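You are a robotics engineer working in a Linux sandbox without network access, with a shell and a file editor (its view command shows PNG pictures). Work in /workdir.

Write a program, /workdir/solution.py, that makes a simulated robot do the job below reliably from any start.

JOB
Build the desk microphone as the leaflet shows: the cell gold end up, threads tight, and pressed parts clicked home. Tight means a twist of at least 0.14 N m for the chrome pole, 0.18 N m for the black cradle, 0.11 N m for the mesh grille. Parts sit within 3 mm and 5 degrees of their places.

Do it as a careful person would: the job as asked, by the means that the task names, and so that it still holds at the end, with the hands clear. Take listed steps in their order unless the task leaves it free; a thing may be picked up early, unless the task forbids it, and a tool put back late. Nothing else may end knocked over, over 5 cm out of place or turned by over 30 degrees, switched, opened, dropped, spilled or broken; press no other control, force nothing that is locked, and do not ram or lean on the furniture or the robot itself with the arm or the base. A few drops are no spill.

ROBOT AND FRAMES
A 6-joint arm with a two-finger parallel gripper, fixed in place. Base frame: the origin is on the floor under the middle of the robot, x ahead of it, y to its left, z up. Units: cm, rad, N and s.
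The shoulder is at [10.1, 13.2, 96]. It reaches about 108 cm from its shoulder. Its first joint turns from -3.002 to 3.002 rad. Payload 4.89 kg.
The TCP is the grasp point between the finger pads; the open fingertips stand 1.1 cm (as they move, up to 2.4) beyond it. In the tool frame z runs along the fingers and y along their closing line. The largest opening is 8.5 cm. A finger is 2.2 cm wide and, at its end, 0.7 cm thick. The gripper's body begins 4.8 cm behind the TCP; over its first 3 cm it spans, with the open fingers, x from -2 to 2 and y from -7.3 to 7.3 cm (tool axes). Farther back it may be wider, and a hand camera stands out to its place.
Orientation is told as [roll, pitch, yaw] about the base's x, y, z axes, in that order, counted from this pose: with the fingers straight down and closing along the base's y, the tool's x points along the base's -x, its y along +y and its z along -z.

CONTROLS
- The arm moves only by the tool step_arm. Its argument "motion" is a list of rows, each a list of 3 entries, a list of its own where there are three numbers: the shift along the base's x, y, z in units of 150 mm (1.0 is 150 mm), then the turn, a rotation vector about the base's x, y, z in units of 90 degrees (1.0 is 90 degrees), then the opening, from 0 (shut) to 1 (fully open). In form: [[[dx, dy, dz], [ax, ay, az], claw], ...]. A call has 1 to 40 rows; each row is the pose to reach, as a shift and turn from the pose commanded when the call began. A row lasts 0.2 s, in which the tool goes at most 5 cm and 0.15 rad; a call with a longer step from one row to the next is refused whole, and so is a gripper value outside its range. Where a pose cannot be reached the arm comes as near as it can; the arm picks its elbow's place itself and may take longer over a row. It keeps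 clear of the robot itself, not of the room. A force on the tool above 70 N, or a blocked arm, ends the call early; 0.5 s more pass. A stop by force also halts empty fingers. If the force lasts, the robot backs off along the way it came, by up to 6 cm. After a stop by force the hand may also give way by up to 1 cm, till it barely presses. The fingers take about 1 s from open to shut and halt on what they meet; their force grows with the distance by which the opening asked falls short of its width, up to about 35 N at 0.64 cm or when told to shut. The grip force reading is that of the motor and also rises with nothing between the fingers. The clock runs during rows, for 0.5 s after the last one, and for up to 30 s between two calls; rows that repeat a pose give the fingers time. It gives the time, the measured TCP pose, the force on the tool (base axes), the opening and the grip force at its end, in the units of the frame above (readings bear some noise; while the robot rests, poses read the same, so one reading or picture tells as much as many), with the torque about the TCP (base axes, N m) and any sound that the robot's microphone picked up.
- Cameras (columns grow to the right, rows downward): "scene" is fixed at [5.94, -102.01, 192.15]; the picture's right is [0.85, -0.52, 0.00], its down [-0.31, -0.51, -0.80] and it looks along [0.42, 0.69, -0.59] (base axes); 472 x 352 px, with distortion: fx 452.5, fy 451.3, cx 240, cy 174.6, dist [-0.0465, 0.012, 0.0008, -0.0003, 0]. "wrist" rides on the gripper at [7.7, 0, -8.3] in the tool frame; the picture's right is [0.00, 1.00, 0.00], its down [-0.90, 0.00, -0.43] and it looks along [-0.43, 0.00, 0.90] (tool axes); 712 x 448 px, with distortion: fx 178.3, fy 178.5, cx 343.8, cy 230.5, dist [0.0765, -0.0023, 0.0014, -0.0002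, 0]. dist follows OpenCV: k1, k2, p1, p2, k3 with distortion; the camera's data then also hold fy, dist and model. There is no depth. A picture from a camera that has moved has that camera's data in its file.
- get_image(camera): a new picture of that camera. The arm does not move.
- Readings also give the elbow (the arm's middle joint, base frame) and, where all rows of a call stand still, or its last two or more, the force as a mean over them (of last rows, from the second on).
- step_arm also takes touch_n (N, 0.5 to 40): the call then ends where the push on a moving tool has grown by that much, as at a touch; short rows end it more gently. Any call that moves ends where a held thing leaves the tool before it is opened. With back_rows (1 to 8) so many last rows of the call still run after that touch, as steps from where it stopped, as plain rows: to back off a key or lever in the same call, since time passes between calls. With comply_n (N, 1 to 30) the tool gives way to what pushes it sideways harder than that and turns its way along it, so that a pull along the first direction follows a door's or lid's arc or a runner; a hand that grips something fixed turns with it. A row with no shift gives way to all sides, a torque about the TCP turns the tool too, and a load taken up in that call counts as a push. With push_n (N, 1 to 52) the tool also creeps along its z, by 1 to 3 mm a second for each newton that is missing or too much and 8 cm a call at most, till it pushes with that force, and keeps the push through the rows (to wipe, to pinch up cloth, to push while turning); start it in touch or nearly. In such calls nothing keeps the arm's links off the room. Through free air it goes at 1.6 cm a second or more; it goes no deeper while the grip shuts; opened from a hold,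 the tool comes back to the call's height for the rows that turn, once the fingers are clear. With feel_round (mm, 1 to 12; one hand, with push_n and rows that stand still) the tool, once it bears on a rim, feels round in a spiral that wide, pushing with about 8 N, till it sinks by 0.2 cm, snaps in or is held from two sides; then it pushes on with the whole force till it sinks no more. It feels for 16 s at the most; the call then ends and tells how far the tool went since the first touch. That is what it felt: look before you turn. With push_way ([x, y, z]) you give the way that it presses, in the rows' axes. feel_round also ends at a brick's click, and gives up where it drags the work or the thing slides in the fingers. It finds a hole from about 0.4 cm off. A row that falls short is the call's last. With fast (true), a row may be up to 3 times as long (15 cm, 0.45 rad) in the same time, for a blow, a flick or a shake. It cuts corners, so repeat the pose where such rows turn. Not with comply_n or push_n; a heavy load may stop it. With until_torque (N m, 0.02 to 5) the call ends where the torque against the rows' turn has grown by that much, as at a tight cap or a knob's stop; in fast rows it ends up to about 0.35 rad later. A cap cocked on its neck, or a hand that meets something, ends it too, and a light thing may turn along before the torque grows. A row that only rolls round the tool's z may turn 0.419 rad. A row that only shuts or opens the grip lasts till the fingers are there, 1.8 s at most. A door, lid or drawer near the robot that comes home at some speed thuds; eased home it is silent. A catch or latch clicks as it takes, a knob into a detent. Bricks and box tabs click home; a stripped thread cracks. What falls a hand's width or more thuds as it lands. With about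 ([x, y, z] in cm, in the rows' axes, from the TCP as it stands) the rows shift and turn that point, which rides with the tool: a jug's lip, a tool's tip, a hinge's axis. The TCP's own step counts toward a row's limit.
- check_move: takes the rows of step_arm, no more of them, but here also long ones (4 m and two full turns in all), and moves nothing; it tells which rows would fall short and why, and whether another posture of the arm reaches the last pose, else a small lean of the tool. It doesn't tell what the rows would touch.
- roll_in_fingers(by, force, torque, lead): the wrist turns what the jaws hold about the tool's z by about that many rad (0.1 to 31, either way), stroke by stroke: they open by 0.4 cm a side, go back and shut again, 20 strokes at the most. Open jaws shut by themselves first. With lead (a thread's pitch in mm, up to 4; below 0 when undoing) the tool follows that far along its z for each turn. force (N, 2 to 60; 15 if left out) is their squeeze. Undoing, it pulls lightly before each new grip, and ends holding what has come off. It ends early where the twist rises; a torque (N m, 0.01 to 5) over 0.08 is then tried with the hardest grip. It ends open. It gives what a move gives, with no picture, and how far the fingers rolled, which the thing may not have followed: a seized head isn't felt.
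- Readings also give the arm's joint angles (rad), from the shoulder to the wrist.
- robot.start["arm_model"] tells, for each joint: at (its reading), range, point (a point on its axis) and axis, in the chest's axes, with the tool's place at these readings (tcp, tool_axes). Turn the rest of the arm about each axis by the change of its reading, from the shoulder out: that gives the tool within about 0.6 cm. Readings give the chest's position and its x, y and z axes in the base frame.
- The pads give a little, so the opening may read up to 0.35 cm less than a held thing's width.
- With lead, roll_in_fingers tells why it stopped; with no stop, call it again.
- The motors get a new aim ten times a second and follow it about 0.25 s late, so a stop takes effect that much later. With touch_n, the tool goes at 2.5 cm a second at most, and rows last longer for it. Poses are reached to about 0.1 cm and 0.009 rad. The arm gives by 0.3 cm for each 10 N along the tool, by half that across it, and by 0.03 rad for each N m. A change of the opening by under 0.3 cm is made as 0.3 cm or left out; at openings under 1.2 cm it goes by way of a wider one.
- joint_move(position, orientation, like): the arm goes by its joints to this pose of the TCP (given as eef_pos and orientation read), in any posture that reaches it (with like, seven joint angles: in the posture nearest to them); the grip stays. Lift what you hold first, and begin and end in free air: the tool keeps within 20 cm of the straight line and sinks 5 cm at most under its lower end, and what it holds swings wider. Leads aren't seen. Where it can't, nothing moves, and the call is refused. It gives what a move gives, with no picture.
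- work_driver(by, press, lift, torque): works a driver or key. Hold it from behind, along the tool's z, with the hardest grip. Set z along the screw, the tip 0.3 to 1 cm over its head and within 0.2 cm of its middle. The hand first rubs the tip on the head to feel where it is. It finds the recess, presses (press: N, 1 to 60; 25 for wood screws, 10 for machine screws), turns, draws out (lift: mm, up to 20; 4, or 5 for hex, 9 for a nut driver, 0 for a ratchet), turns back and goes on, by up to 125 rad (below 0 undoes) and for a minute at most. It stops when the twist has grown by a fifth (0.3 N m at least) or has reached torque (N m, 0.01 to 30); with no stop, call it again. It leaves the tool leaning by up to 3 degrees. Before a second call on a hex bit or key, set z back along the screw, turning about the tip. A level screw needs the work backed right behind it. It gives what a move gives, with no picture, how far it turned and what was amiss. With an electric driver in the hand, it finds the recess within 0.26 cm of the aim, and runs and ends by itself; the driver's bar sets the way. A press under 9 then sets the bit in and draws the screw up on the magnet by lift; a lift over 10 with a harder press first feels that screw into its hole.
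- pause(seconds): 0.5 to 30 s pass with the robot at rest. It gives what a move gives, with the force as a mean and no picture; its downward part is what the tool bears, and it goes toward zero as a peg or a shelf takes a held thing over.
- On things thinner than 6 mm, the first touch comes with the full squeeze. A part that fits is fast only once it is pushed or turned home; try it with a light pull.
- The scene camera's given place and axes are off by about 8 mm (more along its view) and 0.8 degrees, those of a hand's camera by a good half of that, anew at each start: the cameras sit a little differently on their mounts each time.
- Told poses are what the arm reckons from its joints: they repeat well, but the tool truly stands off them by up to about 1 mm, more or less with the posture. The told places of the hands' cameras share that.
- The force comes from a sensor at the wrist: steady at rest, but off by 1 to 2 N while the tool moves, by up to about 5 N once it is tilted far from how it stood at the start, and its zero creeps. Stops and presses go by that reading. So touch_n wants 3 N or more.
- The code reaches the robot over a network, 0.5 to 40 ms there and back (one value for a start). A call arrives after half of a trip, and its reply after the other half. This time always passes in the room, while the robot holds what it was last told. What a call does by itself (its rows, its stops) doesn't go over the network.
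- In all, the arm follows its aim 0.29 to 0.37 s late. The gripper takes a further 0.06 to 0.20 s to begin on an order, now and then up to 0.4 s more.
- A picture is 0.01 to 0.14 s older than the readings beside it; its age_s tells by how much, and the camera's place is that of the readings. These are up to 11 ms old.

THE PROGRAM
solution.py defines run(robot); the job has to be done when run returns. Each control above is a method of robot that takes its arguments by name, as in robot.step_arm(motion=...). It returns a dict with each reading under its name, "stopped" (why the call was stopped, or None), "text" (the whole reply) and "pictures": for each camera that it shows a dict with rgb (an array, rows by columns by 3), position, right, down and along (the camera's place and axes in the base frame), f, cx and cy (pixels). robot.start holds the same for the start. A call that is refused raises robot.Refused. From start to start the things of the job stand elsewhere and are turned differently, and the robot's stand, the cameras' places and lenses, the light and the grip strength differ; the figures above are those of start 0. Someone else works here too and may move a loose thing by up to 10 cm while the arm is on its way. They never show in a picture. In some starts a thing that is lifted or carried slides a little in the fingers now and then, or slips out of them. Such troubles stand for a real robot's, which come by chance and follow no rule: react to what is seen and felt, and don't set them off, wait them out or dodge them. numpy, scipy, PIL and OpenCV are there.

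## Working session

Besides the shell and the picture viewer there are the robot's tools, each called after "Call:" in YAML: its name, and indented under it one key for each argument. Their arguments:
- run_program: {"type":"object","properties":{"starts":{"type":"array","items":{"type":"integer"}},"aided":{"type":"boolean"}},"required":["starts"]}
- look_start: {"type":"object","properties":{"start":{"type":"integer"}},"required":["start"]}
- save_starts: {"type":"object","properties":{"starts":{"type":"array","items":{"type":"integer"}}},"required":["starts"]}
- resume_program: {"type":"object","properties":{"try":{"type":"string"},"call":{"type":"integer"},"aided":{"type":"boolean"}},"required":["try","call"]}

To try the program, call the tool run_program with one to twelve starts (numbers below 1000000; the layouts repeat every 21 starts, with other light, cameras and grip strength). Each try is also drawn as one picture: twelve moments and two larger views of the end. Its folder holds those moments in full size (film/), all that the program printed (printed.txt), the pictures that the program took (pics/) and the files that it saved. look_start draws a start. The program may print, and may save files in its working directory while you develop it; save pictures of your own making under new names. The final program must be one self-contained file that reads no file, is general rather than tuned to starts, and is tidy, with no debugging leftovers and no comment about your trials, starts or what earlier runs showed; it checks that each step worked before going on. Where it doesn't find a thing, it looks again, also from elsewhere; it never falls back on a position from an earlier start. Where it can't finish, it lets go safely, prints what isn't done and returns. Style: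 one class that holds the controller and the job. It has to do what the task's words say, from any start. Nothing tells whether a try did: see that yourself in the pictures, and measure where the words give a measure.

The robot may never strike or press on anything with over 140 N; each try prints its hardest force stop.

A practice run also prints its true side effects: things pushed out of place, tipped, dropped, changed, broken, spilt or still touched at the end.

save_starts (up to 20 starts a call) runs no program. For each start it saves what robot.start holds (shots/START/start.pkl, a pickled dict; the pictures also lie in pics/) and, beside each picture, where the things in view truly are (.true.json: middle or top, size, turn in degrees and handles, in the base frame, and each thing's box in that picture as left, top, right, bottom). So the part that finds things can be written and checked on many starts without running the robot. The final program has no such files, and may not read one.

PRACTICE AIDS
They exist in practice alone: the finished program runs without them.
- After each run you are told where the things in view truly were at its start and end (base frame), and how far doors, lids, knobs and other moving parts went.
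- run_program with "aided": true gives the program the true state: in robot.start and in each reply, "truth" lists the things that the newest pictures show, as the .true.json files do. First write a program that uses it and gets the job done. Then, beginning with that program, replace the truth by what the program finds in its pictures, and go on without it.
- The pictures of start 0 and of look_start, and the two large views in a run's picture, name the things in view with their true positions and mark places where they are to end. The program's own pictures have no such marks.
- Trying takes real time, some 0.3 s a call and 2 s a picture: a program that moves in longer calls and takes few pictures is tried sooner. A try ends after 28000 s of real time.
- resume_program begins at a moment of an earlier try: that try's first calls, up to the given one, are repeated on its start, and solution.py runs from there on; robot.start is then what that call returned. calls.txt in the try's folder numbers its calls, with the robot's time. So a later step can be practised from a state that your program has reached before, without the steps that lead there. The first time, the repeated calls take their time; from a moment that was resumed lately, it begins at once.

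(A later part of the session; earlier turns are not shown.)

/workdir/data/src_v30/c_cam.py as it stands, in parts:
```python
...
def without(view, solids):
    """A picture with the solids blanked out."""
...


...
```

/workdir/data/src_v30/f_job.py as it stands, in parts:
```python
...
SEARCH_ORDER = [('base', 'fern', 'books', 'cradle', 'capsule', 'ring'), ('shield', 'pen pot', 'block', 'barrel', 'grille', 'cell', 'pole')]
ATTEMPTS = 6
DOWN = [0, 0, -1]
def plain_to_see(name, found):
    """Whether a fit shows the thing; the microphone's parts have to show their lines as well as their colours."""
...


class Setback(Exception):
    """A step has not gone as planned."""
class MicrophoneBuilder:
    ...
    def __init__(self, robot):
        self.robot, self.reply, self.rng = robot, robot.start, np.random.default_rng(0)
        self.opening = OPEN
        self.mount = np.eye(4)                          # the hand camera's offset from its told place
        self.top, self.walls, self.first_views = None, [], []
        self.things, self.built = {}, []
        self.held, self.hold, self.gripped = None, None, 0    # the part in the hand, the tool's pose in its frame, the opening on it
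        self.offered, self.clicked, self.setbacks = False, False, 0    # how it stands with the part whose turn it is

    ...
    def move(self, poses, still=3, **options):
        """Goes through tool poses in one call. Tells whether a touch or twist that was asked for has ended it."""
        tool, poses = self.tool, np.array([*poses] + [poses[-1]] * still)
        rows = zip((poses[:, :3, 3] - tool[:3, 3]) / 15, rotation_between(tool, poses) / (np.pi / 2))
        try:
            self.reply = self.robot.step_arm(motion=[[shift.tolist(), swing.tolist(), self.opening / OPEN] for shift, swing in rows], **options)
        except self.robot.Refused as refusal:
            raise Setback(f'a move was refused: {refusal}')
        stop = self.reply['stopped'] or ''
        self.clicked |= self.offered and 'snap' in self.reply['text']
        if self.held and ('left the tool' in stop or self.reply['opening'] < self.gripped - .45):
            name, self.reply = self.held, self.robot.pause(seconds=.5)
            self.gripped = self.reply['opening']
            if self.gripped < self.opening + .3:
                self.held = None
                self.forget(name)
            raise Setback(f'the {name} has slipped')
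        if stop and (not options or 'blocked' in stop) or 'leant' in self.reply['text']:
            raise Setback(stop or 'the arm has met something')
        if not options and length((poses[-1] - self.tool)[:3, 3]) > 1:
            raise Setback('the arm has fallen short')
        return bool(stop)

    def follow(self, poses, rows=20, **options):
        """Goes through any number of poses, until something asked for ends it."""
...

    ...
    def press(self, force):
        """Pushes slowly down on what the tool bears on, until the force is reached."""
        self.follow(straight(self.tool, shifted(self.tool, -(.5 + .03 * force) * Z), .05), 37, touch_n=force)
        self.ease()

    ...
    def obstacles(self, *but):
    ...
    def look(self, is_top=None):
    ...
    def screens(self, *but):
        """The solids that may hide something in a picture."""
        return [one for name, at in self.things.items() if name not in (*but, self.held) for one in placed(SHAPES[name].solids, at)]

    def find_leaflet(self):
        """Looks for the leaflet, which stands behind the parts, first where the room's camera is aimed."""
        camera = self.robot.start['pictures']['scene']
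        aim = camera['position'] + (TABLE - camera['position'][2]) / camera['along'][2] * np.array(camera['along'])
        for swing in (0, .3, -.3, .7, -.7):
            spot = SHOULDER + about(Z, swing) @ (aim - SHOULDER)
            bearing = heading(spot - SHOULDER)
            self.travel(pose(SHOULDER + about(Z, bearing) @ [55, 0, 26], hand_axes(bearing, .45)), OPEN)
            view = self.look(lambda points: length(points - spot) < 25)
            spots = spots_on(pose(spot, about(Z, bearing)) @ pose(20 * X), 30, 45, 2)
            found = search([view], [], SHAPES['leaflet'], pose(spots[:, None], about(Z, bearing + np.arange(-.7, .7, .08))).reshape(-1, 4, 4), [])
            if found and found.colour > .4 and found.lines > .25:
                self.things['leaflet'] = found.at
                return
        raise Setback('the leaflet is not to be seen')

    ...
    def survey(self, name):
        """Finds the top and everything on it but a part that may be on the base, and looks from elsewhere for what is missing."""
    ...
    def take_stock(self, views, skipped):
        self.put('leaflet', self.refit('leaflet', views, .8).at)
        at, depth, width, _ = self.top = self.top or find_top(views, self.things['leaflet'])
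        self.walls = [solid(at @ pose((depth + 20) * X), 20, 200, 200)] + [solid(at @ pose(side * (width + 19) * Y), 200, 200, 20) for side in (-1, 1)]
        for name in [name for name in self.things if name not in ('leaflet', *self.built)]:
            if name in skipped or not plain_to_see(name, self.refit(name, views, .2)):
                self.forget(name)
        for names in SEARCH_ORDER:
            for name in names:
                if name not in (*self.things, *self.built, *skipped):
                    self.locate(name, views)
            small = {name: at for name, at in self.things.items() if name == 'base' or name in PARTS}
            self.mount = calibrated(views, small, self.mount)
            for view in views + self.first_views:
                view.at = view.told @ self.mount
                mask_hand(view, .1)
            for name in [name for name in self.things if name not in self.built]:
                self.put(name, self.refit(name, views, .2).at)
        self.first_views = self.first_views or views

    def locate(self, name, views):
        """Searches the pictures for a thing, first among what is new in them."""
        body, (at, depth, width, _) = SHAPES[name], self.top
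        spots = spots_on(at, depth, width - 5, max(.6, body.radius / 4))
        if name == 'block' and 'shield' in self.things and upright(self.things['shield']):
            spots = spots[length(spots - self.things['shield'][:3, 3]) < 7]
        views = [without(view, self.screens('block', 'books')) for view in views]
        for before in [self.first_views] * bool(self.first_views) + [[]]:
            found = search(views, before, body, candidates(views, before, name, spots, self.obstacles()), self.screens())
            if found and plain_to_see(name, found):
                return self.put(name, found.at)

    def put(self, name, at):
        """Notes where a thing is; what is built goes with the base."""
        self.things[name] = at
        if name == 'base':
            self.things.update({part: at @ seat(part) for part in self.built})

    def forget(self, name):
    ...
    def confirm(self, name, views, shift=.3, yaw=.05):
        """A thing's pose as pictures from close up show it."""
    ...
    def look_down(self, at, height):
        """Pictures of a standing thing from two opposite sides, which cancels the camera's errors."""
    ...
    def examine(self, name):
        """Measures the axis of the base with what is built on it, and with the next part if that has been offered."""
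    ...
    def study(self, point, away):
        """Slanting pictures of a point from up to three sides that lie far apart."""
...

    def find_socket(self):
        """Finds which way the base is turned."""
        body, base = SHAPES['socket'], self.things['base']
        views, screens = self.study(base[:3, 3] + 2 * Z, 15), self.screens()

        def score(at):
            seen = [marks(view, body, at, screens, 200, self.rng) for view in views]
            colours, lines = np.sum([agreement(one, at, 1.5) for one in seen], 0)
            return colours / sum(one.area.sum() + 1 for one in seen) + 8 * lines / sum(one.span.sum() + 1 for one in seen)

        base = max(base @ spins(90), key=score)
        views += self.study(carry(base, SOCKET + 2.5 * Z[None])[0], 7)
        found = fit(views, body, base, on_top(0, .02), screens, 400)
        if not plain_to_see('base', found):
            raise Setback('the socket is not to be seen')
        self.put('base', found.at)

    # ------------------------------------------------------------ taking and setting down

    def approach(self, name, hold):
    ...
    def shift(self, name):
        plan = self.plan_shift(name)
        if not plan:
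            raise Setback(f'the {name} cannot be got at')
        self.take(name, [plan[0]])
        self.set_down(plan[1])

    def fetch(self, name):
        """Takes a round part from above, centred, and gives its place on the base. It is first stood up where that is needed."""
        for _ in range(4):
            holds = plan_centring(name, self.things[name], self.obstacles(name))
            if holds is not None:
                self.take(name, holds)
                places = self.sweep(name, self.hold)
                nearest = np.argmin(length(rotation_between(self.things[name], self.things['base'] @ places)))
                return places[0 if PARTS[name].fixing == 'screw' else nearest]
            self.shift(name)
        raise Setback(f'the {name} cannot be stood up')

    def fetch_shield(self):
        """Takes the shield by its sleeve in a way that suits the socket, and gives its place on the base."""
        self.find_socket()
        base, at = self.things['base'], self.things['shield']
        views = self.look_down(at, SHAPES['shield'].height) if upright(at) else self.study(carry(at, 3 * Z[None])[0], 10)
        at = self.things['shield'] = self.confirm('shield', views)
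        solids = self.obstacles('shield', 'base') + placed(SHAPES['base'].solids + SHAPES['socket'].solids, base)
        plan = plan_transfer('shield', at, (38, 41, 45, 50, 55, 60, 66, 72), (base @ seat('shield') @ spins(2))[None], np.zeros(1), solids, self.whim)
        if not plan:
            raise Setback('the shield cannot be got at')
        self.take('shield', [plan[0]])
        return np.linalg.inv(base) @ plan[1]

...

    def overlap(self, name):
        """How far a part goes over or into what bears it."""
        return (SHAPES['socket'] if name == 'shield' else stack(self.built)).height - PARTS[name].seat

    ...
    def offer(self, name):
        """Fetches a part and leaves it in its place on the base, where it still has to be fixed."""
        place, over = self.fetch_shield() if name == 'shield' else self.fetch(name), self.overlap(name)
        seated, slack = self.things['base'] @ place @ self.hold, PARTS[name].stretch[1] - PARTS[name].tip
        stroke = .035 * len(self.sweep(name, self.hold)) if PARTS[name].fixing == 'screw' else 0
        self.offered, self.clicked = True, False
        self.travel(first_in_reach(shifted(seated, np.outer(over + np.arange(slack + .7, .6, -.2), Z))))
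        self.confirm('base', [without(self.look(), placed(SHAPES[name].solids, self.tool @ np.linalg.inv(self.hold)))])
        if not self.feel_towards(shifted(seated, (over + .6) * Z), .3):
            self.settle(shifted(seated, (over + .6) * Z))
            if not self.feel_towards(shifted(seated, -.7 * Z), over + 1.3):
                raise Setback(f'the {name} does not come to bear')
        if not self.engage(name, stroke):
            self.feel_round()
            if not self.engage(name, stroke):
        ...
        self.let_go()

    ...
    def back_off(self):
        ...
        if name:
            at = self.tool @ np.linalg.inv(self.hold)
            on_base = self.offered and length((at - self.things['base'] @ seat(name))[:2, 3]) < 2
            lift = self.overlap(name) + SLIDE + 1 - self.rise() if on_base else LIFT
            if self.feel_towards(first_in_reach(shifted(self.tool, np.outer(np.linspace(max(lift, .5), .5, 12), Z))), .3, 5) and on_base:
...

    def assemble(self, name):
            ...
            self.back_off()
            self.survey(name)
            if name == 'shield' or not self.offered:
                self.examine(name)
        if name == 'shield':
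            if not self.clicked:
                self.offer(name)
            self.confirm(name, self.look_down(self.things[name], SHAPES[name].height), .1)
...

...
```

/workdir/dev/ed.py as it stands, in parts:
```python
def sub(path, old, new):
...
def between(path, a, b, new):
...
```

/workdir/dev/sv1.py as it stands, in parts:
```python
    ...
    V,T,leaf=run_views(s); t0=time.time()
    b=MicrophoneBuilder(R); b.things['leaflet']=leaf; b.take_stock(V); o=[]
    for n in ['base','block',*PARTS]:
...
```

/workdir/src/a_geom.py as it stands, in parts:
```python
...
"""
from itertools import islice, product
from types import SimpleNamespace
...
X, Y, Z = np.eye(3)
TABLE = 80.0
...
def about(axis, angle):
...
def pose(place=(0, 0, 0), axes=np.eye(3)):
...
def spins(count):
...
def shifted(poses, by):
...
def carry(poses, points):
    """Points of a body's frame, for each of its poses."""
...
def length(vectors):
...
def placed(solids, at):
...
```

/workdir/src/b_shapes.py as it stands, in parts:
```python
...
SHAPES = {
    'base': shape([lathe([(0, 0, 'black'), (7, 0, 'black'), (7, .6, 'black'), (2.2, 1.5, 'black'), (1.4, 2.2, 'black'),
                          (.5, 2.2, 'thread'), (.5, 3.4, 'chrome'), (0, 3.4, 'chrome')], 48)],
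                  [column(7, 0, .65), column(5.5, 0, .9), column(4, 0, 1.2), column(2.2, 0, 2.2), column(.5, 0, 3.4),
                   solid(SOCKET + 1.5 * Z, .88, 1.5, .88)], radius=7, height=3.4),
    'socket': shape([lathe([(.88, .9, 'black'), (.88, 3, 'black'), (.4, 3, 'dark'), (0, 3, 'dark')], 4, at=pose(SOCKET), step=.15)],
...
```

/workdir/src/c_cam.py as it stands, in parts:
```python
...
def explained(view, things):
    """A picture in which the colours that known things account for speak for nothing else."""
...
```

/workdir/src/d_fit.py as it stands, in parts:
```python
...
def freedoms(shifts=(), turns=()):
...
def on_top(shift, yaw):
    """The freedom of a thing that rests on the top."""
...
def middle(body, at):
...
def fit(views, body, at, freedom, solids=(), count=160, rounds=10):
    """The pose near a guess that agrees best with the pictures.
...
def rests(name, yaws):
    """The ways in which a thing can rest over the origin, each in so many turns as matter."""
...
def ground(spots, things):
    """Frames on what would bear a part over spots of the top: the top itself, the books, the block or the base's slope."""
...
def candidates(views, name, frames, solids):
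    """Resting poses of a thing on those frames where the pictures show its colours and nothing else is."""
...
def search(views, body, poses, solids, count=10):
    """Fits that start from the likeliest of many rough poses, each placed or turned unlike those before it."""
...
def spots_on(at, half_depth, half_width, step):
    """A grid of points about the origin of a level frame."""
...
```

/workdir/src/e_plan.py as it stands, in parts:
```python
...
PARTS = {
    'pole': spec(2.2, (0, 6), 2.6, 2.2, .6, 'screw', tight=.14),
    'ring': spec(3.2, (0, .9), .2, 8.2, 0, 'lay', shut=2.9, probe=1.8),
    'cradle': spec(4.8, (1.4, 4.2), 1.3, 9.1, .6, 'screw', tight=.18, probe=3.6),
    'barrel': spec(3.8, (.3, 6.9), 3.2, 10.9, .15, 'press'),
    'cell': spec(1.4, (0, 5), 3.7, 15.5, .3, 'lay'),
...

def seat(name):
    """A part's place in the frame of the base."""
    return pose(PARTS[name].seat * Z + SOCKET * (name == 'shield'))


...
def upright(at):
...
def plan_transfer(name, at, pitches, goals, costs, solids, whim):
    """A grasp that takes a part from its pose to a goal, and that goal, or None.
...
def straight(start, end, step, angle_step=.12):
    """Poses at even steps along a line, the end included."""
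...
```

```bash
cd /workdir/dev; python - <<'E'
from ed import *
between('f_job.py',"    def locate(self, name, views):","    def put(self",'''    def sightings(self, name, views, spots):
        """Fits of a thing over spots of the top, in pictures in which the other things are accounted for."""
        others = {other: at for other, at in self.things.items() if other != name}
        views, frames = [explained(view, others) for view in views], ground(spots, others if name in ROUND else {})
        return search(views, SHAPES[name], candidates(views, name, frames, self.obstacles(name)), self.screens(name))

    def locate(self, name, views):
        """Searches the whole top for a thing. Other places where it might be are kept as leads."""
        body, (at, depth, width, _) = SHAPES[name], self.top
        spots = spots_on(at, depth, width - 5, max(.6, body.radius / 4))
        if name == 'block' and 'shield' in self.things and upright(self.things['shield']):
            spots = spots[length(spots - self.things['shield'][:3, 3]) < 7]
        fits, places = sorted(self.sightings(name, views, spots), key=lambda found: -found.quality * found.area ** .2), []
        while fits and fits[0].quality > 1.2:
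            near = [length(middle(body, found.at) - middle(body, fits[0].at)) < 3 + body.height / 3 for found in fits]
            places.append(max(compress(fits, near), key=lambda found: found.score).at)
            fits = list(compress(fits, np.logical_not(near)))
        if places:
            found = fit(views, body, places[0], on_top(.3 + body.radius / 50, .05), self.screens())
            if name in PARTS or plain_to_see(name, found):
                self.put(name, found.at)
                self.leads[name] = places[1:3]

''')
sub('f_job.py','''            for view in views + self.first_views:
''','''            for view in views:
''')
sub('f_job.py','''        self.first_views = self.first_views or views
''','')
sub('f_job.py','''        self.top, self.walls, self.first_views = None, [], []
        self.things, self.built = {}, []
''','''        self.top, self.walls = None, []
        self.things, self.built = {}, []
        self.leads = {}                                 # other places for each thing that has not been seen from close up
''')
sub('a_geom.py',"import islice, product","import compress, islice, product")
sub('e_plan.py','''

def seat(name):''','''ROUND = [name for name in PARTS if name != 'shield']


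def seat(name):''')
sub('f_job.py','''        return [one for name, at in self.things.items() if name not in (*but, self.held) for one in placed(SHAPES[name].solids, at)]
''','''        things = {**self.things, self.held: self.tool @ np.linalg.inv(self.hold)} if self.held else self.things
        return [one for name, at in things.items() if name not in but for one in placed(SHAPES[name].solids, at)]
''')
sub('f_job.py','''        self.confirm('base', [without(self.look(), placed(SHAPES[name].solids, self.tool @ np.linalg.inv(self.hold)))])
''','''        self.confirm('base', [self.look()])
''')
sub('f_job.py','''            found = search([view], [], SHAPES['leaflet'], pose(spots[:, None], about(Z, bearing + np.arange(-.7, .7, .08))).reshape(-1, 4, 4), [])
            if found and found.colour''','''            poses = pose(spots[:, None], about(Z, bearing + np.arange(-.7, .7, .08))).reshape(-1, 4, 4)
            found = max(search([view], SHAPES['leaflet'], poses, []), key=lambda found: found.quality * found.area ** .2)
            found = fit([view], SHAPES['leaflet'], found.at, on_top(.7, .05))
            if found.colour''')
sub('f_job.py','''    def find_socket(self):''','''    def inspect(self, name):
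        """Makes out from close up how a part rests. Where it is not there, the other leads are followed up."""
        body = SHAPES[name]
        for self.things[name] in [self.things[name], *self.leads.pop(name, [])]:
            heart = carry(self.things[name], body.heart * Z[None])[0]
            views = self.study(heart, 7)
            fits = self.sightings(name, views, spots_on(pose((*heart[:2], TABLE)), 3, 3, .6))
            if fits:
                flat = fit(views, body, max(fits, key=lambda found: found.score).at, on_top(.2, .05), self.screens(name))
                propped = fit(views, body, flat.at, freedoms(.4 * np.eye(3), .15 * np.eye(3)), self.screens(name), rounds=16)
                found = propped if propped.score > flat.score + .15 * abs(flat.score) else flat
                if plain_to_see(name, found):
                    return self.put(name, found.at)
        self.forget(name)
        raise Setback(f'the {name} is not where it was')

    def find_socket(self):''')
sub('f_job.py','''        self.put('base', found.at)

    # ------------------------------------------------------------ taking''','''        self.put('base', found.at)
        self.leads.pop('base', None)

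    # ------------------------------------------------------------ taking''')
sub('f_job.py','''        for _ in range(4):
            holds = plan_centring''','''        for _ in range(4):
            self.inspect(name)
            holds = plan_centring''')
between('f_job.py',"        base, at = self.things['base'], self.things['shield']","        if not plan:\n            raise Setback('the shield cannot",'''        if upright(self.things['shield']):
            self.put('shield', self.confirm('shield', self.look_down(self.things['shield'], SHAPES['shield'].height)))
        else:
            self.inspect('shield')
        base = self.things['base']
        plan = plan_transfer('shield', self.things['shield'], (38, 41, 45, 50, 55, 60, 66, 72), (base @ seat('shield') @ spins(2))[None],
                             np.zeros(1), self.obstacles('shield'), self.whim)
''')
sub('f_job.py','''            self.survey(name)
            if name == 'shield' or not self.offered:
                self.examine(name)
''','''            self.survey(name)
            if name == 'shield' or not self.offered:
                self.examine(name)
            if 'base' in self.leads:
                self.find_socket()
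''')
sub('f_job.py','''        self.follow(straight(self.tool, shifted(self.tool, -(.5 + .03 * force) * Z), .05), 37, touch_n=force)
''','''        self.move(straight(self.tool, shifted(self.tool, -2.5 * Z), .07), touch_n=force)
''')
sub('f_job.py','''                self.held = None
                self.forget(name)
''','''                self.offered, self.held = self.over_seat(), None
                self.forget(name)
''')
sub('f_job.py','''    def overlap(self, name):''','''    def over_seat(self):
        """Whether the held part has been brought over its place."""
        return self.offered and length((self.tool @ np.linalg.inv(self.hold) - self.things['base'] @ seat(self.held))[:2, 3]) < 2

    def overlap(self, name):''')
sub('f_job.py','''            at = self.tool @ np.linalg.inv(self.hold)
            on_base = self.offered and length((at - self.things['base'] @ seat(name))[:2, 3]) < 2
''','''            at, on_base = self.tool @ np.linalg.inv(self.hold), self.over_seat()
''')
sub('f_job.py',"ATTEMPTS = 6","ATTEMPTS = 8")
sub('e_plan.py',"'lay', shut=2.9, probe=1.8)","'lay', probe=1.8)")
E
sed -i 's/b.take_stock(V);/b.take_stock(V,[]);/; s/b=MicrophoneBuilder(R); b.things/b=MicrophoneBuilder(R); b.things/' sv1.py
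export OMP_NUM_THREADS=1; (timeout 560 python sv1.py "range(0,21,2)" > /tmp/a.txt 2>&1 & timeout 560 python sv1.py "range(1,21,2)" > /tmp/b.txt 2>&1; wait); cat /tmp/a.txt /tmp/b.txt
```

```text
0  [] 58s
2  [] 57s
4  [] 58s
6 capsule 2.5 tilt 0 (1.83 0.57) at [-22.  18.   0.] [] 57s
8  [] 60s
10  [] 59s
12  [] 60s
14  [] 62s
16  [] 61s
1  [] 57s
3  [] 57s
5  [] 59s
7 ring 9.9 tilt 90 (1.39 0.44) at [-16. -39.   2.] [] 57s
9  [] 59s
11 block 2.7 tilt 0 (2.19 0.33) at [-22. -27.   0.] [] 59s
13  [] 60s
15  [] 62s
17  [] 62s
```

```bash
cd /workdir; ls; wc -l src/*; cat mk.sh; ls dev
```

```text
data
dev
mk.sh
pics
runs
shots
solution.py
src
start0
tab.py
  150 src/a_geom.py
   83 src/b_arm.py
   85 src/b_shapes.py
  109 src/c_cam.py
  212 src/d_fit.py
  220 src/e_plan.py
  639 src/f_job.py
 1498 total
#!/bin/bash
# mk.sh [dev [experiment.py]] : builds solution.py
cd /workdir; cat src/[a-z]_*.py > solution.py
if [ "$1" = dev ]; then [ -n "$2" ] && cat "$2" >> solution.py; cat dev/wrap.py >> solution.py; fi
python -c "import ast;ast.parse(open('/workdir/solution.py').read())" && wc -l solution.py
calib.py
calib2.py
cam.py
chk_fing.py
drops.py
dv.py
ed.py
ex1.py
ex2.py
ex3.py
ex4.py
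ex5.py
exlib.py
kin.py
lay.py
learn.py
mock.py
mont.py
p1.py
p2.py
plan1.py
plan2.py
rb.py
rec.py
sb.py
seg.py
show.py
side.py
slides.py
sv1.py
t1.py
t10.py
t11.py
t12.py
t13.py
t2.py
t20.py
t21.py
t22.py
t23.py
t24.py
t25.py
t26.py
t3.py
t30.py
t31.py
t32.py
t33.py
t34.py
t35.py
t36.py
t37.py
t38.py
t39.py
t4.py
t40.py
t41.py
t5.py
t6.py
t7.py
t8.py
t9.py
top.py
vis.py
wrap.py
```

```bash
cd /workdir; cat src/a_geom.py src/b_arm.py src/b_shapes.py
```

```text
"""Builds the desk microphone. Lengths are in cm, angles in rad, forces in N, twists in N m.

A pose is a 4 x 4 matrix in the base frame. A part's own frame has its origin in the middle of the
part's foot and z along its axis, pointing up in the finished microphone.
"""
from itertools import compress, islice, product
from types import SimpleNamespace

import cv2
import numpy as np
from scipy.optimize import least_squares
from scipy.spatial.transform import Rotation

X, Y, Z = np.eye(3)
TABLE = 80.0
DEGREE = np.pi / 180


# ---------------------------------------------------------------- poses

def turn(vector):
    """Rotation matrices of rotation vectors."""
    vector = np.asarray(vector, float)
    return Rotation.from_rotvec(vector.reshape(-1, 3)).as_matrix().reshape(vector.shape + (3,))


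def about(axis, angle):
    return turn(np.multiply.outer(angle, axis))


def pose(place=(0, 0, 0), axes=np.eye(3)):
    place, axes = np.asarray(place, float), np.asarray(axes, float)
    out = np.zeros(np.broadcast_shapes(place.shape[:-1], axes.shape[:-2]) + (4, 4))
    out[..., :3, :3], out[..., :3, 3], out[..., 3, 3] = axes, place, 1
    return out


def spins(count):
    return pose(0 * Z, about(Z, np.arange(count) * 2 * np.pi / count))


def shifted(poses, by):
    return pose(poses[..., :3, 3] + by, poses[..., :3, :3])


def carry(poses, points):
    """Points of a body's frame, for each of its poses."""
    return points @ np.swapaxes(poses[..., :3, :3], -1, -2) + poses[..., None, :3, 3]


def length(vectors):
    return np.sqrt(np.einsum('...i,...i->...', vectors, vectors))


def unit(vectors):
    return vectors / np.maximum(length(vectors), 1e-9)[..., None]


def heading(vector):
    return np.arctan2(vector[..., 1], vector[..., 0])


def wrapped(angle, period=2 * np.pi):
    return (angle + period / 2) % period - period / 2


def hand_axes(yaw, pitch=0.0):
    """Tool axes with the fingers down, pitched away from the camera's side and then yawed."""
    return about(Z, yaw) @ about(Y, -np.asarray(pitch)) @ np.diag([-1.0, 1.0, -1.0])


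# ---------------------------------------------------------------- shapes

def lathe(profile, sides=24, stretch=(1, 1), at=np.eye(4), step=0.4):
    """Samples of the faces and creases of a turned shape, or with four sides of a box.

    The profile lists (radius, height, finish of the band up to the next entry) from the middle of
    the foot round to the middle of the top.
    """
    angle = (np.arange(sides + 1) + 0.5) * 2 * np.pi / sides
    rim = np.stack([np.cos(angle) * stretch[0], np.sin(angle) * stretch[1], 0 * angle], 1)
    rim *= np.sqrt(2) if sides == 4 else 1
    rings = carry(at, np.array([rim * max(r, 1e-3) + Z * z for r, z, _ in profile]))
    normals = unit(np.cross(rings[1:, 1:] - rings[:-1, :-1], rings[1:, :-1] - rings[:-1, 1:]))
    faces, creases = [], []

    def spread(size):
        count = int(np.ceil(size / step))
        return (np.arange(count)[:, None] + 0.5) / count

    def crease(a, b, normal, other, sharp):
        along = spread(length(b - a))
        creases.extend([*point, *unit(b - a), *normal, *other, length(b - a) / len(along), sharp]
                       for point in a + along * (b - a))

    for i, j in product(range(len(profile) - 1), range(sides)):
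        a, b, c, d = rings[i, j], rings[i, j + 1], rings[i + 1, j], rings[i + 1, j + 1]
        normal, finish = normals[i, j], profile[i][2]
        rows = spread(length(c + d - a - b) / 2)
        for left, right in zip(a + rows * (c - a), b + rows * (d - b)):
            along = spread(length(right - left))
            area = length(np.cross(right - left, c - a)) / len(rows) / len(along)
            if finish != 'any':
                faces.extend([*point, *normal, area, FINISHES.index(finish)] for point in left + along * (right - left))
        crease(a, c, normal, normals[i, j - 1], normal @ normals[i, j - 1] < .5)
        if i:
            crease(a, b, normal, normals[i - 1, j], finish != profile[i - 1][2] and (finish != 'any' or length(normal - normals[i - 1, j]) > .1))
    return np.array(faces), np.array(creases)


def solid(middle, radius, half_height, half_width=None):
    """A cylinder along z, or with a half width a box, as a coarse stand-in for clearances."""
    return (middle if np.ndim(middle) == 2 else pose(middle)), radius, half_width, half_height


def distance(solids, points):
    """Signed distance of points from the nearest of the solids."""
    nearest = np.full(points.shape[:-1], 99.0)
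    for at, radius, half_width, half_height in solids:
        local = np.abs((points - at[:3, 3]) @ at[:3, :3])
        if half_width is None:
            gaps = np.hypot(local[..., 0], local[..., 1]) - radius, local[..., 2] - half_height
        else:
            gaps = local[..., 0] - radius, local[..., 1] - half_width, local[..., 2] - half_height
        outside = np.sqrt(sum(np.maximum(gap, 0) ** 2 for gap in gaps))
        nearest = np.minimum(nearest, outside + np.minimum(np.maximum.reduce(gaps), 0))
    return nearest


def edge_points(one):
    """Points round the foot and the top of a solid."""
    at, radius, half_width, half_height = one
    rim = about(Z, np.arange(32) * np.pi / 16) @ X
    rim = rim * radius if half_width is None else rim / abs(rim).max(1, keepdims=True) * [radius, half_width, 0]
    return carry(at, np.concatenate([rim + height * Z for height in np.linspace(-half_height, half_height, 5)]))


def placed(solids, at):
    return [(at @ own, *sizes) for own, *sizes in solids]


def column(radius, low, high, x=0.0):
    return solid((x, 0, (low + high) / 2), radius, (high - low) / 2)


def shape(pieces, solids, radius, height, fringe=()):
    """A thing's model. Its fringe, such as leaves, hides little but has to be kept clear of."""
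    faces, creases = (np.concatenate(part) for part in zip(*pieces))
    return SimpleNamespace(faces=faces, creases=creases, solids=solids, bulk=solids + list(fringe), radius=radius, height=height,
                           heart=np.average(faces[:, 2], weights=faces[:, 6]), finishes=np.unique(faces[:, 7]).astype(int))


# ---------------------------------------------------------------- the arm

SHOULDER = np.array([6.0, 0.0, 96.0])
UPPER_ARM, FOREARM, OFFSET, WRIST, HAND = 42.5, 39.2, 13.4, 10.0, 24.2
# Within these joint angles the hand keeps clear of the forearm.
JOINTS_LOW = np.array([-2.9, -1.55, 0.12, 0.45, 0.25, -2.92])
JOINTS_HIGH = np.array([2.9, 1.85, 2.75, 4.1, 2.5, 2.92])
ARM_RADII = np.r_[5.8, 5.2, [4.6] * 5, 6.4, 5.8, [4.6] * 3, 5.6, [4.6] * 3, 5.6, [4.6] * 4]
PAD_HALF_WIDTH, PAD_LENGTH = 1.1, 3.75


def arm_plane(first_joint):
    out = np.stack([np.cos(first_joint), np.sin(first_joint), 0 * first_joint], -1)
    return out, np.cross(Z, out)


def joints_for(tools):
    """The six joint angles that give tool poses, in the arm's usual posture."""
    fingers = tools[..., :3, 2]
    wrist = tools[..., :3, 3] - HAND * fingers - SHOULDER
    first = heading(wrist) - np.arcsin(np.minimum(OFFSET / np.maximum(length(wrist[..., :2]), 1e-6), 1))
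    out, left = arm_plane(first)
    link = unit(np.cross(fingers, left))
    end = wrist - WRIST * link
    ahead, above = np.sum(end * out, -1), end[..., 2]
    elbow = np.arccos(np.clip((ahead ** 2 + above ** 2 - UPPER_ARM ** 2 - FOREARM ** 2) / (2 * UPPER_ARM * FOREARM), -1, 1))
    lift = np.arctan2(ahead, above) - np.arctan2(FOREARM * np.sin(elbow), UPPER_ARM + FOREARM * np.cos(elbow))
    bend = lift + elbow - np.arctan2(np.sum(link * out, -1), link[..., 2]) + np.pi / 2
    swing = np.arccos(np.clip(np.sum(fingers * left, -1), -1, 1))
    roll = np.arctan2(np.sum(tools[..., :3, 1] * link, -1), -np.sum(tools[..., :3, 0] * link, -1))
    return np.stack([first, lift, elbow, bend, swing, roll], -1)


def leeway(joints):
    """How far the joints are from the nearest end of their ranges."""
    return np.minimum(joints - JOINTS_LOW, JOINTS_HIGH - joints).min(-1)


def first_in_reach(tools):
    """The first of the tool poses that the arm reaches with ease, or else the last."""
    return next((tool for tool in tools if leeway(joints_for(tool)) > .04), tools[-1])


def arm_at(joints):
    """The tool poses at joint angles, and the middles of balls that cover the forearm and wrist."""
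    out, left = arm_plane(joints[..., 0])
    lift, elbow, bend, swing, roll = (joints[..., k, None] for k in range(1, 6))
    upper, fore, link = (np.sin(a) * out + np.cos(a) * Z for a in (lift, lift + elbow, lift + elbow - bend + np.pi / 2))
    fingers = np.cos(swing) * left + np.sin(swing) * np.cross(left, link)
    across = np.cross(fingers, link)
    end = SHOULDER + UPPER_ARM * upper + FOREARM * fore
    wrist = end + OFFSET * left + WRIST * link
    axes = np.stack([-np.sin(roll) * across - np.cos(roll) * link, np.sin(roll) * link - np.cos(roll) * across, fingers], -1)
    balls = ([end + .7 * left - k * fore for k in (3, 6, 9, 12, 16, 20, 24)] + [end + k * left for k in (-1.8, 1, 4, 7, 10)]
             + [wrist - k * link for k in (12, 9, 6, 3)] + [wrist + k * fingers for k in (-2, 1, 4, 7, 10)])
    return pose(wrist + HAND * fingers, axes), np.stack(balls, -2)


def fingertip(opening):
    """How far the fingertips stand beyond the TCP."""
    return np.sqrt(5.75 ** 2 - (opening / 2 - .55) ** 2) - 3.3


def hand_balls(opening):
    """Balls (x, y, z, radius) in the tool frame that cover the gripper and what is mounted on it."""
    tip, pad = fingertip(opening), opening / 2
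    finger = [(x, pad + .35, tip - z, .38) for x in (-.75, 0, .75) for z in (.35, 1.1, 1.9, 2.7, 3.4)]
    knuckle, crank = np.array([0, pad + 2.57, tip - 5.1]), np.array([0, 5.7 + opening / 14, -6.35 - .28 * opening])
    finger += [(x, pad + y, tip - z, r) for x in (-.55, .55) for y, z, r in ((.8, 3.4, .75), (1.6, 4.3, .9))]
    finger += [(*(knuckle + k * (crank - knuckle) + x * X), .85) for k in (0, .33, .66, 1) for x in (-.45, .45)]
    finger += [(x, 1.32 + k * (pad - .55), -7.75 + k * (tip + 3.3), .8) for k in (.25, .5, .75, 1) for x in (-1.25, 1.25)]
    finger += [(0, 4.3, -9, 1.6), (0, 1.6, -8, 2.3), (-4.2, 1.5, -10.3, 2.4)]
    return np.array(finger + [(x, -y, z, r) for x, y, z, r in finger]
                    + [(0, 0, -10, 3.9), (0, 0, -12, 3.9), (5.5, 0, -10.7, 1.4), (8.4, 0, -9.5, 3.0)])


def jaw_space(opening):
    """Points in the tool frame that fill the space which the fingers sweep as they shut."""
    points = np.mgrid[-1.1:1.2:2.2, -1:1.1:.25, 0:7].reshape(3, -1).T
    side = points[:, 1] * (opening / 2 + .7)
    return np.c_[points[:, 0], side, fingertip(2 * np.maximum(abs(side) - .7, 0)) - points[:, 2]]


# ---------------------------------------------------------------- the things

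# Mean and spread of each finish's brightness, warmth and greenness, in logs relative to the wooden top.
LOOKS = {
    'wood': (-0.02, -0.02, 0.00, 0.14, 0.05, 0.015),
    'black': (-0.83, -0.38, -0.03, 0.21, 0.11, 0.020),
    'chrome': (0.19, -0.36, -0.03, 0.15, 0.06, 0.014),
    'mesh': (-0.08, -0.39, -0.02, 0.14, 0.08, 0.014),
    'satin': (0.07, -0.26, 0.00, 0.12, 0.05, 0.015),
    'white': (0.32, -0.45, -0.02, 0.27, 0.09, 0.016),
    'red': (-0.47, 0.57, -0.25, 0.14, 0.13, 0.059),
    'green': (-0.66, -0.10, 0.32, 0.28, 0.18, 0.132),
    'gold': (-0.22, 0.56, 0.23, 0.15, 0.18, 0.067),
    'blue': (-0.22, -0.76, -0.11, 0.14, 0.20, 0.026),
    'dark': (-1.81, -0.16, -0.01, 0.41, 0.12, 0.037),
    'grey': (-0.56, -0.40, -0.04, 0.20, 0.11, 0.016),
    'oak': (-0.27, 0.17, 0.03, 0.18, 0.08, 0.020),
    'paper': (0.45, -0.45, -0.02, 0.24, 0.04, 0.013),
    'leaf': (-0.98, -0.20, 0.40, 0.43, 0.12, 0.207),
    'maroon': (-0.37, 0.29, -0.32, 0.16, 0.15, 0.075),
    'mirror': (-0.17, -0.14, 0.00, 0.19, 0.11, 0.020),
    'thread': (-0.10, -0.33, -0.02, 0.20, 0.10, 0.015),
    'any': (-0.30, -0.30, 0.00, 0.70, 0.60, 0.300),
}
FINISHES = list(LOOKS)
METALS = [FINISHES.index(name) for name in ('chrome', 'satin')]


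def turned(profile, solids):
    return shape([lathe(profile)], solids, max(band[0] for band in profile), profile[-1][1])


def bare_top(x, y, half_depth, half_width):
    faces, creases = lathe([(1, 0, 'wood'), (0, 0, 'wood')], 4, (half_depth, half_width), pose((x, y, 0)), 1.5)
    return faces, creases[:0]


SOCKET = np.array([5.45, 0.0, 0.0])
DISC = pose((0, 0, 18.7), about(Y, np.pi / 2))
SHEET = pose((-9.65, 0, 0), about(Y, 0.468))
SHAPES = {
    'base': shape([lathe([(0, 0, 'black'), (7, 0, 'black'), (7, .6, 'black'), (2.2, 1.5, 'black'), (1.4, 2.2, 'black'),
                          (.5, 2.2, 'thread'), (.5, 3.4, 'chrome'), (0, 3.4, 'chrome')], 48)],
                  [column(7, 0, .65), column(5.5, 0, .9), column(4, 0, 1.2), column(2.2, 0, 2.2), column(.5, 0, 3.4),
                   solid(SOCKET + 1.5 * Z, .88, 1.5, .88)], radius=7, height=3.4),
    'socket': shape([lathe([(.88, .9, 'black'), (.88, 3, 'black'), (.4, 3, 'dark'), (0, 3, 'dark')], 4, at=pose(SOCKET), step=.15)],
                    [], radius=7, height=3),
    'pole': turned([(0, 0, 'dark'), (.5, 0, 'chrome'), (1.1, 0, 'chrome'), (1.1, 6, 'chrome'), (.5, 6, 'thread'), (.5, 7.9, 'chrome'),
                    (0, 7.9, 'chrome')], [column(1.1, 0, 6), column(.5, 6, 7.9)]),
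    'ring': turned([(0, 0, 'any'), (.55, 0, 'red'), (1.6, 0, 'red'), (1.6, .9, 'red'), (.55, .9, 'any'), (0, .9, 'any')],
                   [column(1.6, 0, .9)]),
    'cradle': turned([(0, 0, 'black'), (1.2, 0, 'black'), (1.2, 1.4, 'black'), (2.4, 1.4, 'black'), (2.4, 2.05, 'grey'),
                      (2.4, 2.25, 'black'), (2.4, 3.3, 'grey'), (2.4, 3.5, 'black'), (2.4, 4.05, 'black'),
                      (2.28, 4.2, 'black'), (2.03, 4.2, 'dark'), (0, 4.2, 'dark')],
                     [column(1.2, 0, 1.4), column(2.4, 1.4, 4.2)]),
    'barrel': turned([(0, 0, 'satin'), (1.65, 0, 'satin'), (1.9, .25, 'satin'), (1.9, 5.7, 'blue'), (1.9, 6.3, 'satin'),
                      (1.9, 6.9, 'satin'), (1.6, 6.9, 'satin'), (1.6, 7.7, 'satin'), (1.05, 7.7, 'satin'),
                      (1.05, 8.6, 'satin'), (.75, 8.6, 'dark'), (0, 8.6, 'dark')],
                     [column(1.9, 0, 6.9), column(1.6, 6.9, 7.7), column(1.05, 7.7, 8.6)]),
    'cell': turned([(0, 0, 'any'), (.7, 0, 'green'), (.7, 3.4, 'gold'), (.7, 4.85, 'gold'), (0, 5, 'gold')],
                   [column(.7, 0, 5)]),
    'capsule': turned([(0, 0, 'any'), (1.4, 0, 'white'), (1.4, 1.9, 'gold'), (1.4, 2.8, 'gold'), (1.25, 2.95, 'gold'),
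                       (0, 3, 'gold')], [column(1.4, 0, 3)]),
    'grille': turned([(0, 0, 'dark'), (1.65, 0, 'satin'), (2.1, 0, 'satin'), (2.1, 1, 'mesh'), (2.15, 2, 'mesh'), (2.15, 4.2, 'mesh'),
                      (1.9, 4.75, 'mesh'), (1.2, 5.15, 'mesh'), (0, 5.3, 'mesh')], [column(2.15, 0, 4.6), column(1.5, 4.6, 5.3)]),
    'shield': shape([lathe([(0, 0, 'chrome'), (.35, 0, 'chrome'), (.35, 1.4, 'chrome')], 4, step=.2),
                     lathe([(.35, 1.4, 'black'), (.8, 1.4, 'black'), (.8, 4.4, 'black'), (.28, 4.9, 'black'), (.28, 14.7, 'black')]),
                     lathe([(0, -.38, 'black'), (4, -.38, 'black'), (4, .38, 'black'), (0, .38, 'black')], 48, at=DISC)],
                    [column(.5, 0, 1.4), column(.8, 1.4, 4.5), column(.3, 4.5, 14.7), solid(DISC, 4, .4)],
                    radius=.8, height=22.7),
    'block': shape([lathe([(1, 0, 'oak'), (1, 2.2, 'oak'), (0, 2.2, 'oak')], 4, (7.5, 2.2))],
                   [solid(1.1 * Z, 7.5, 1.1, 2.2)], radius=7.8, height=2.2),
    'leaflet': shape([lathe([(1, 0, 'paper'), (1, 7, 'any'), (1, 29.7, 'any'), (0, 29.7, 'any')], 4, (.05, 21), SHEET, 1.5),
                      bare_top(-12.65, 0, 3, 21), bare_top(-6, 25, 7, 4), bare_top(-6, -25, 7, 4)],
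                     [solid(SHEET @ pose((.5, 0, 14.85)), .5, 14.85, 21)], radius=21, height=26.5,
                     fringe=[solid(SHEET @ pose((10, 0, 9.85)), 10, 20, 21)]),
    'books': shape([lathe([(1, 2.2, 'maroon'), (0, 2.2, 'maroon')], 4, (10, 13), step=1.5)], [solid(1.1 * Z, 10, 1.1, 13)],
                   radius=13, height=2.2, fringe=[solid(1.2 * Z, 12.8, 1.2, 15.8)]),
    'pen pot': shape([lathe([(0, 0, 'any'), (4, 0, 'black'), (4, .3, 'black'), (0, .3, 'black')], step=.7)], [column(4, 0, .3)],
                     radius=4, height=.3, fringe=[column(4.2, 0, 10), column(4.8, 10, 17.7)]),
    'fern': shape([lathe([(4.3, 0, 'white'), (5.6, 4, 'white'), (5.8, 8, 'leaf'), (0, 16, 'leaf')], step=1)],
                  [column(4.3, 0, 8)], radius=6, height=16, fringe=[column(6.5, 0, 9), column(13, 8, 24)]),
}
```

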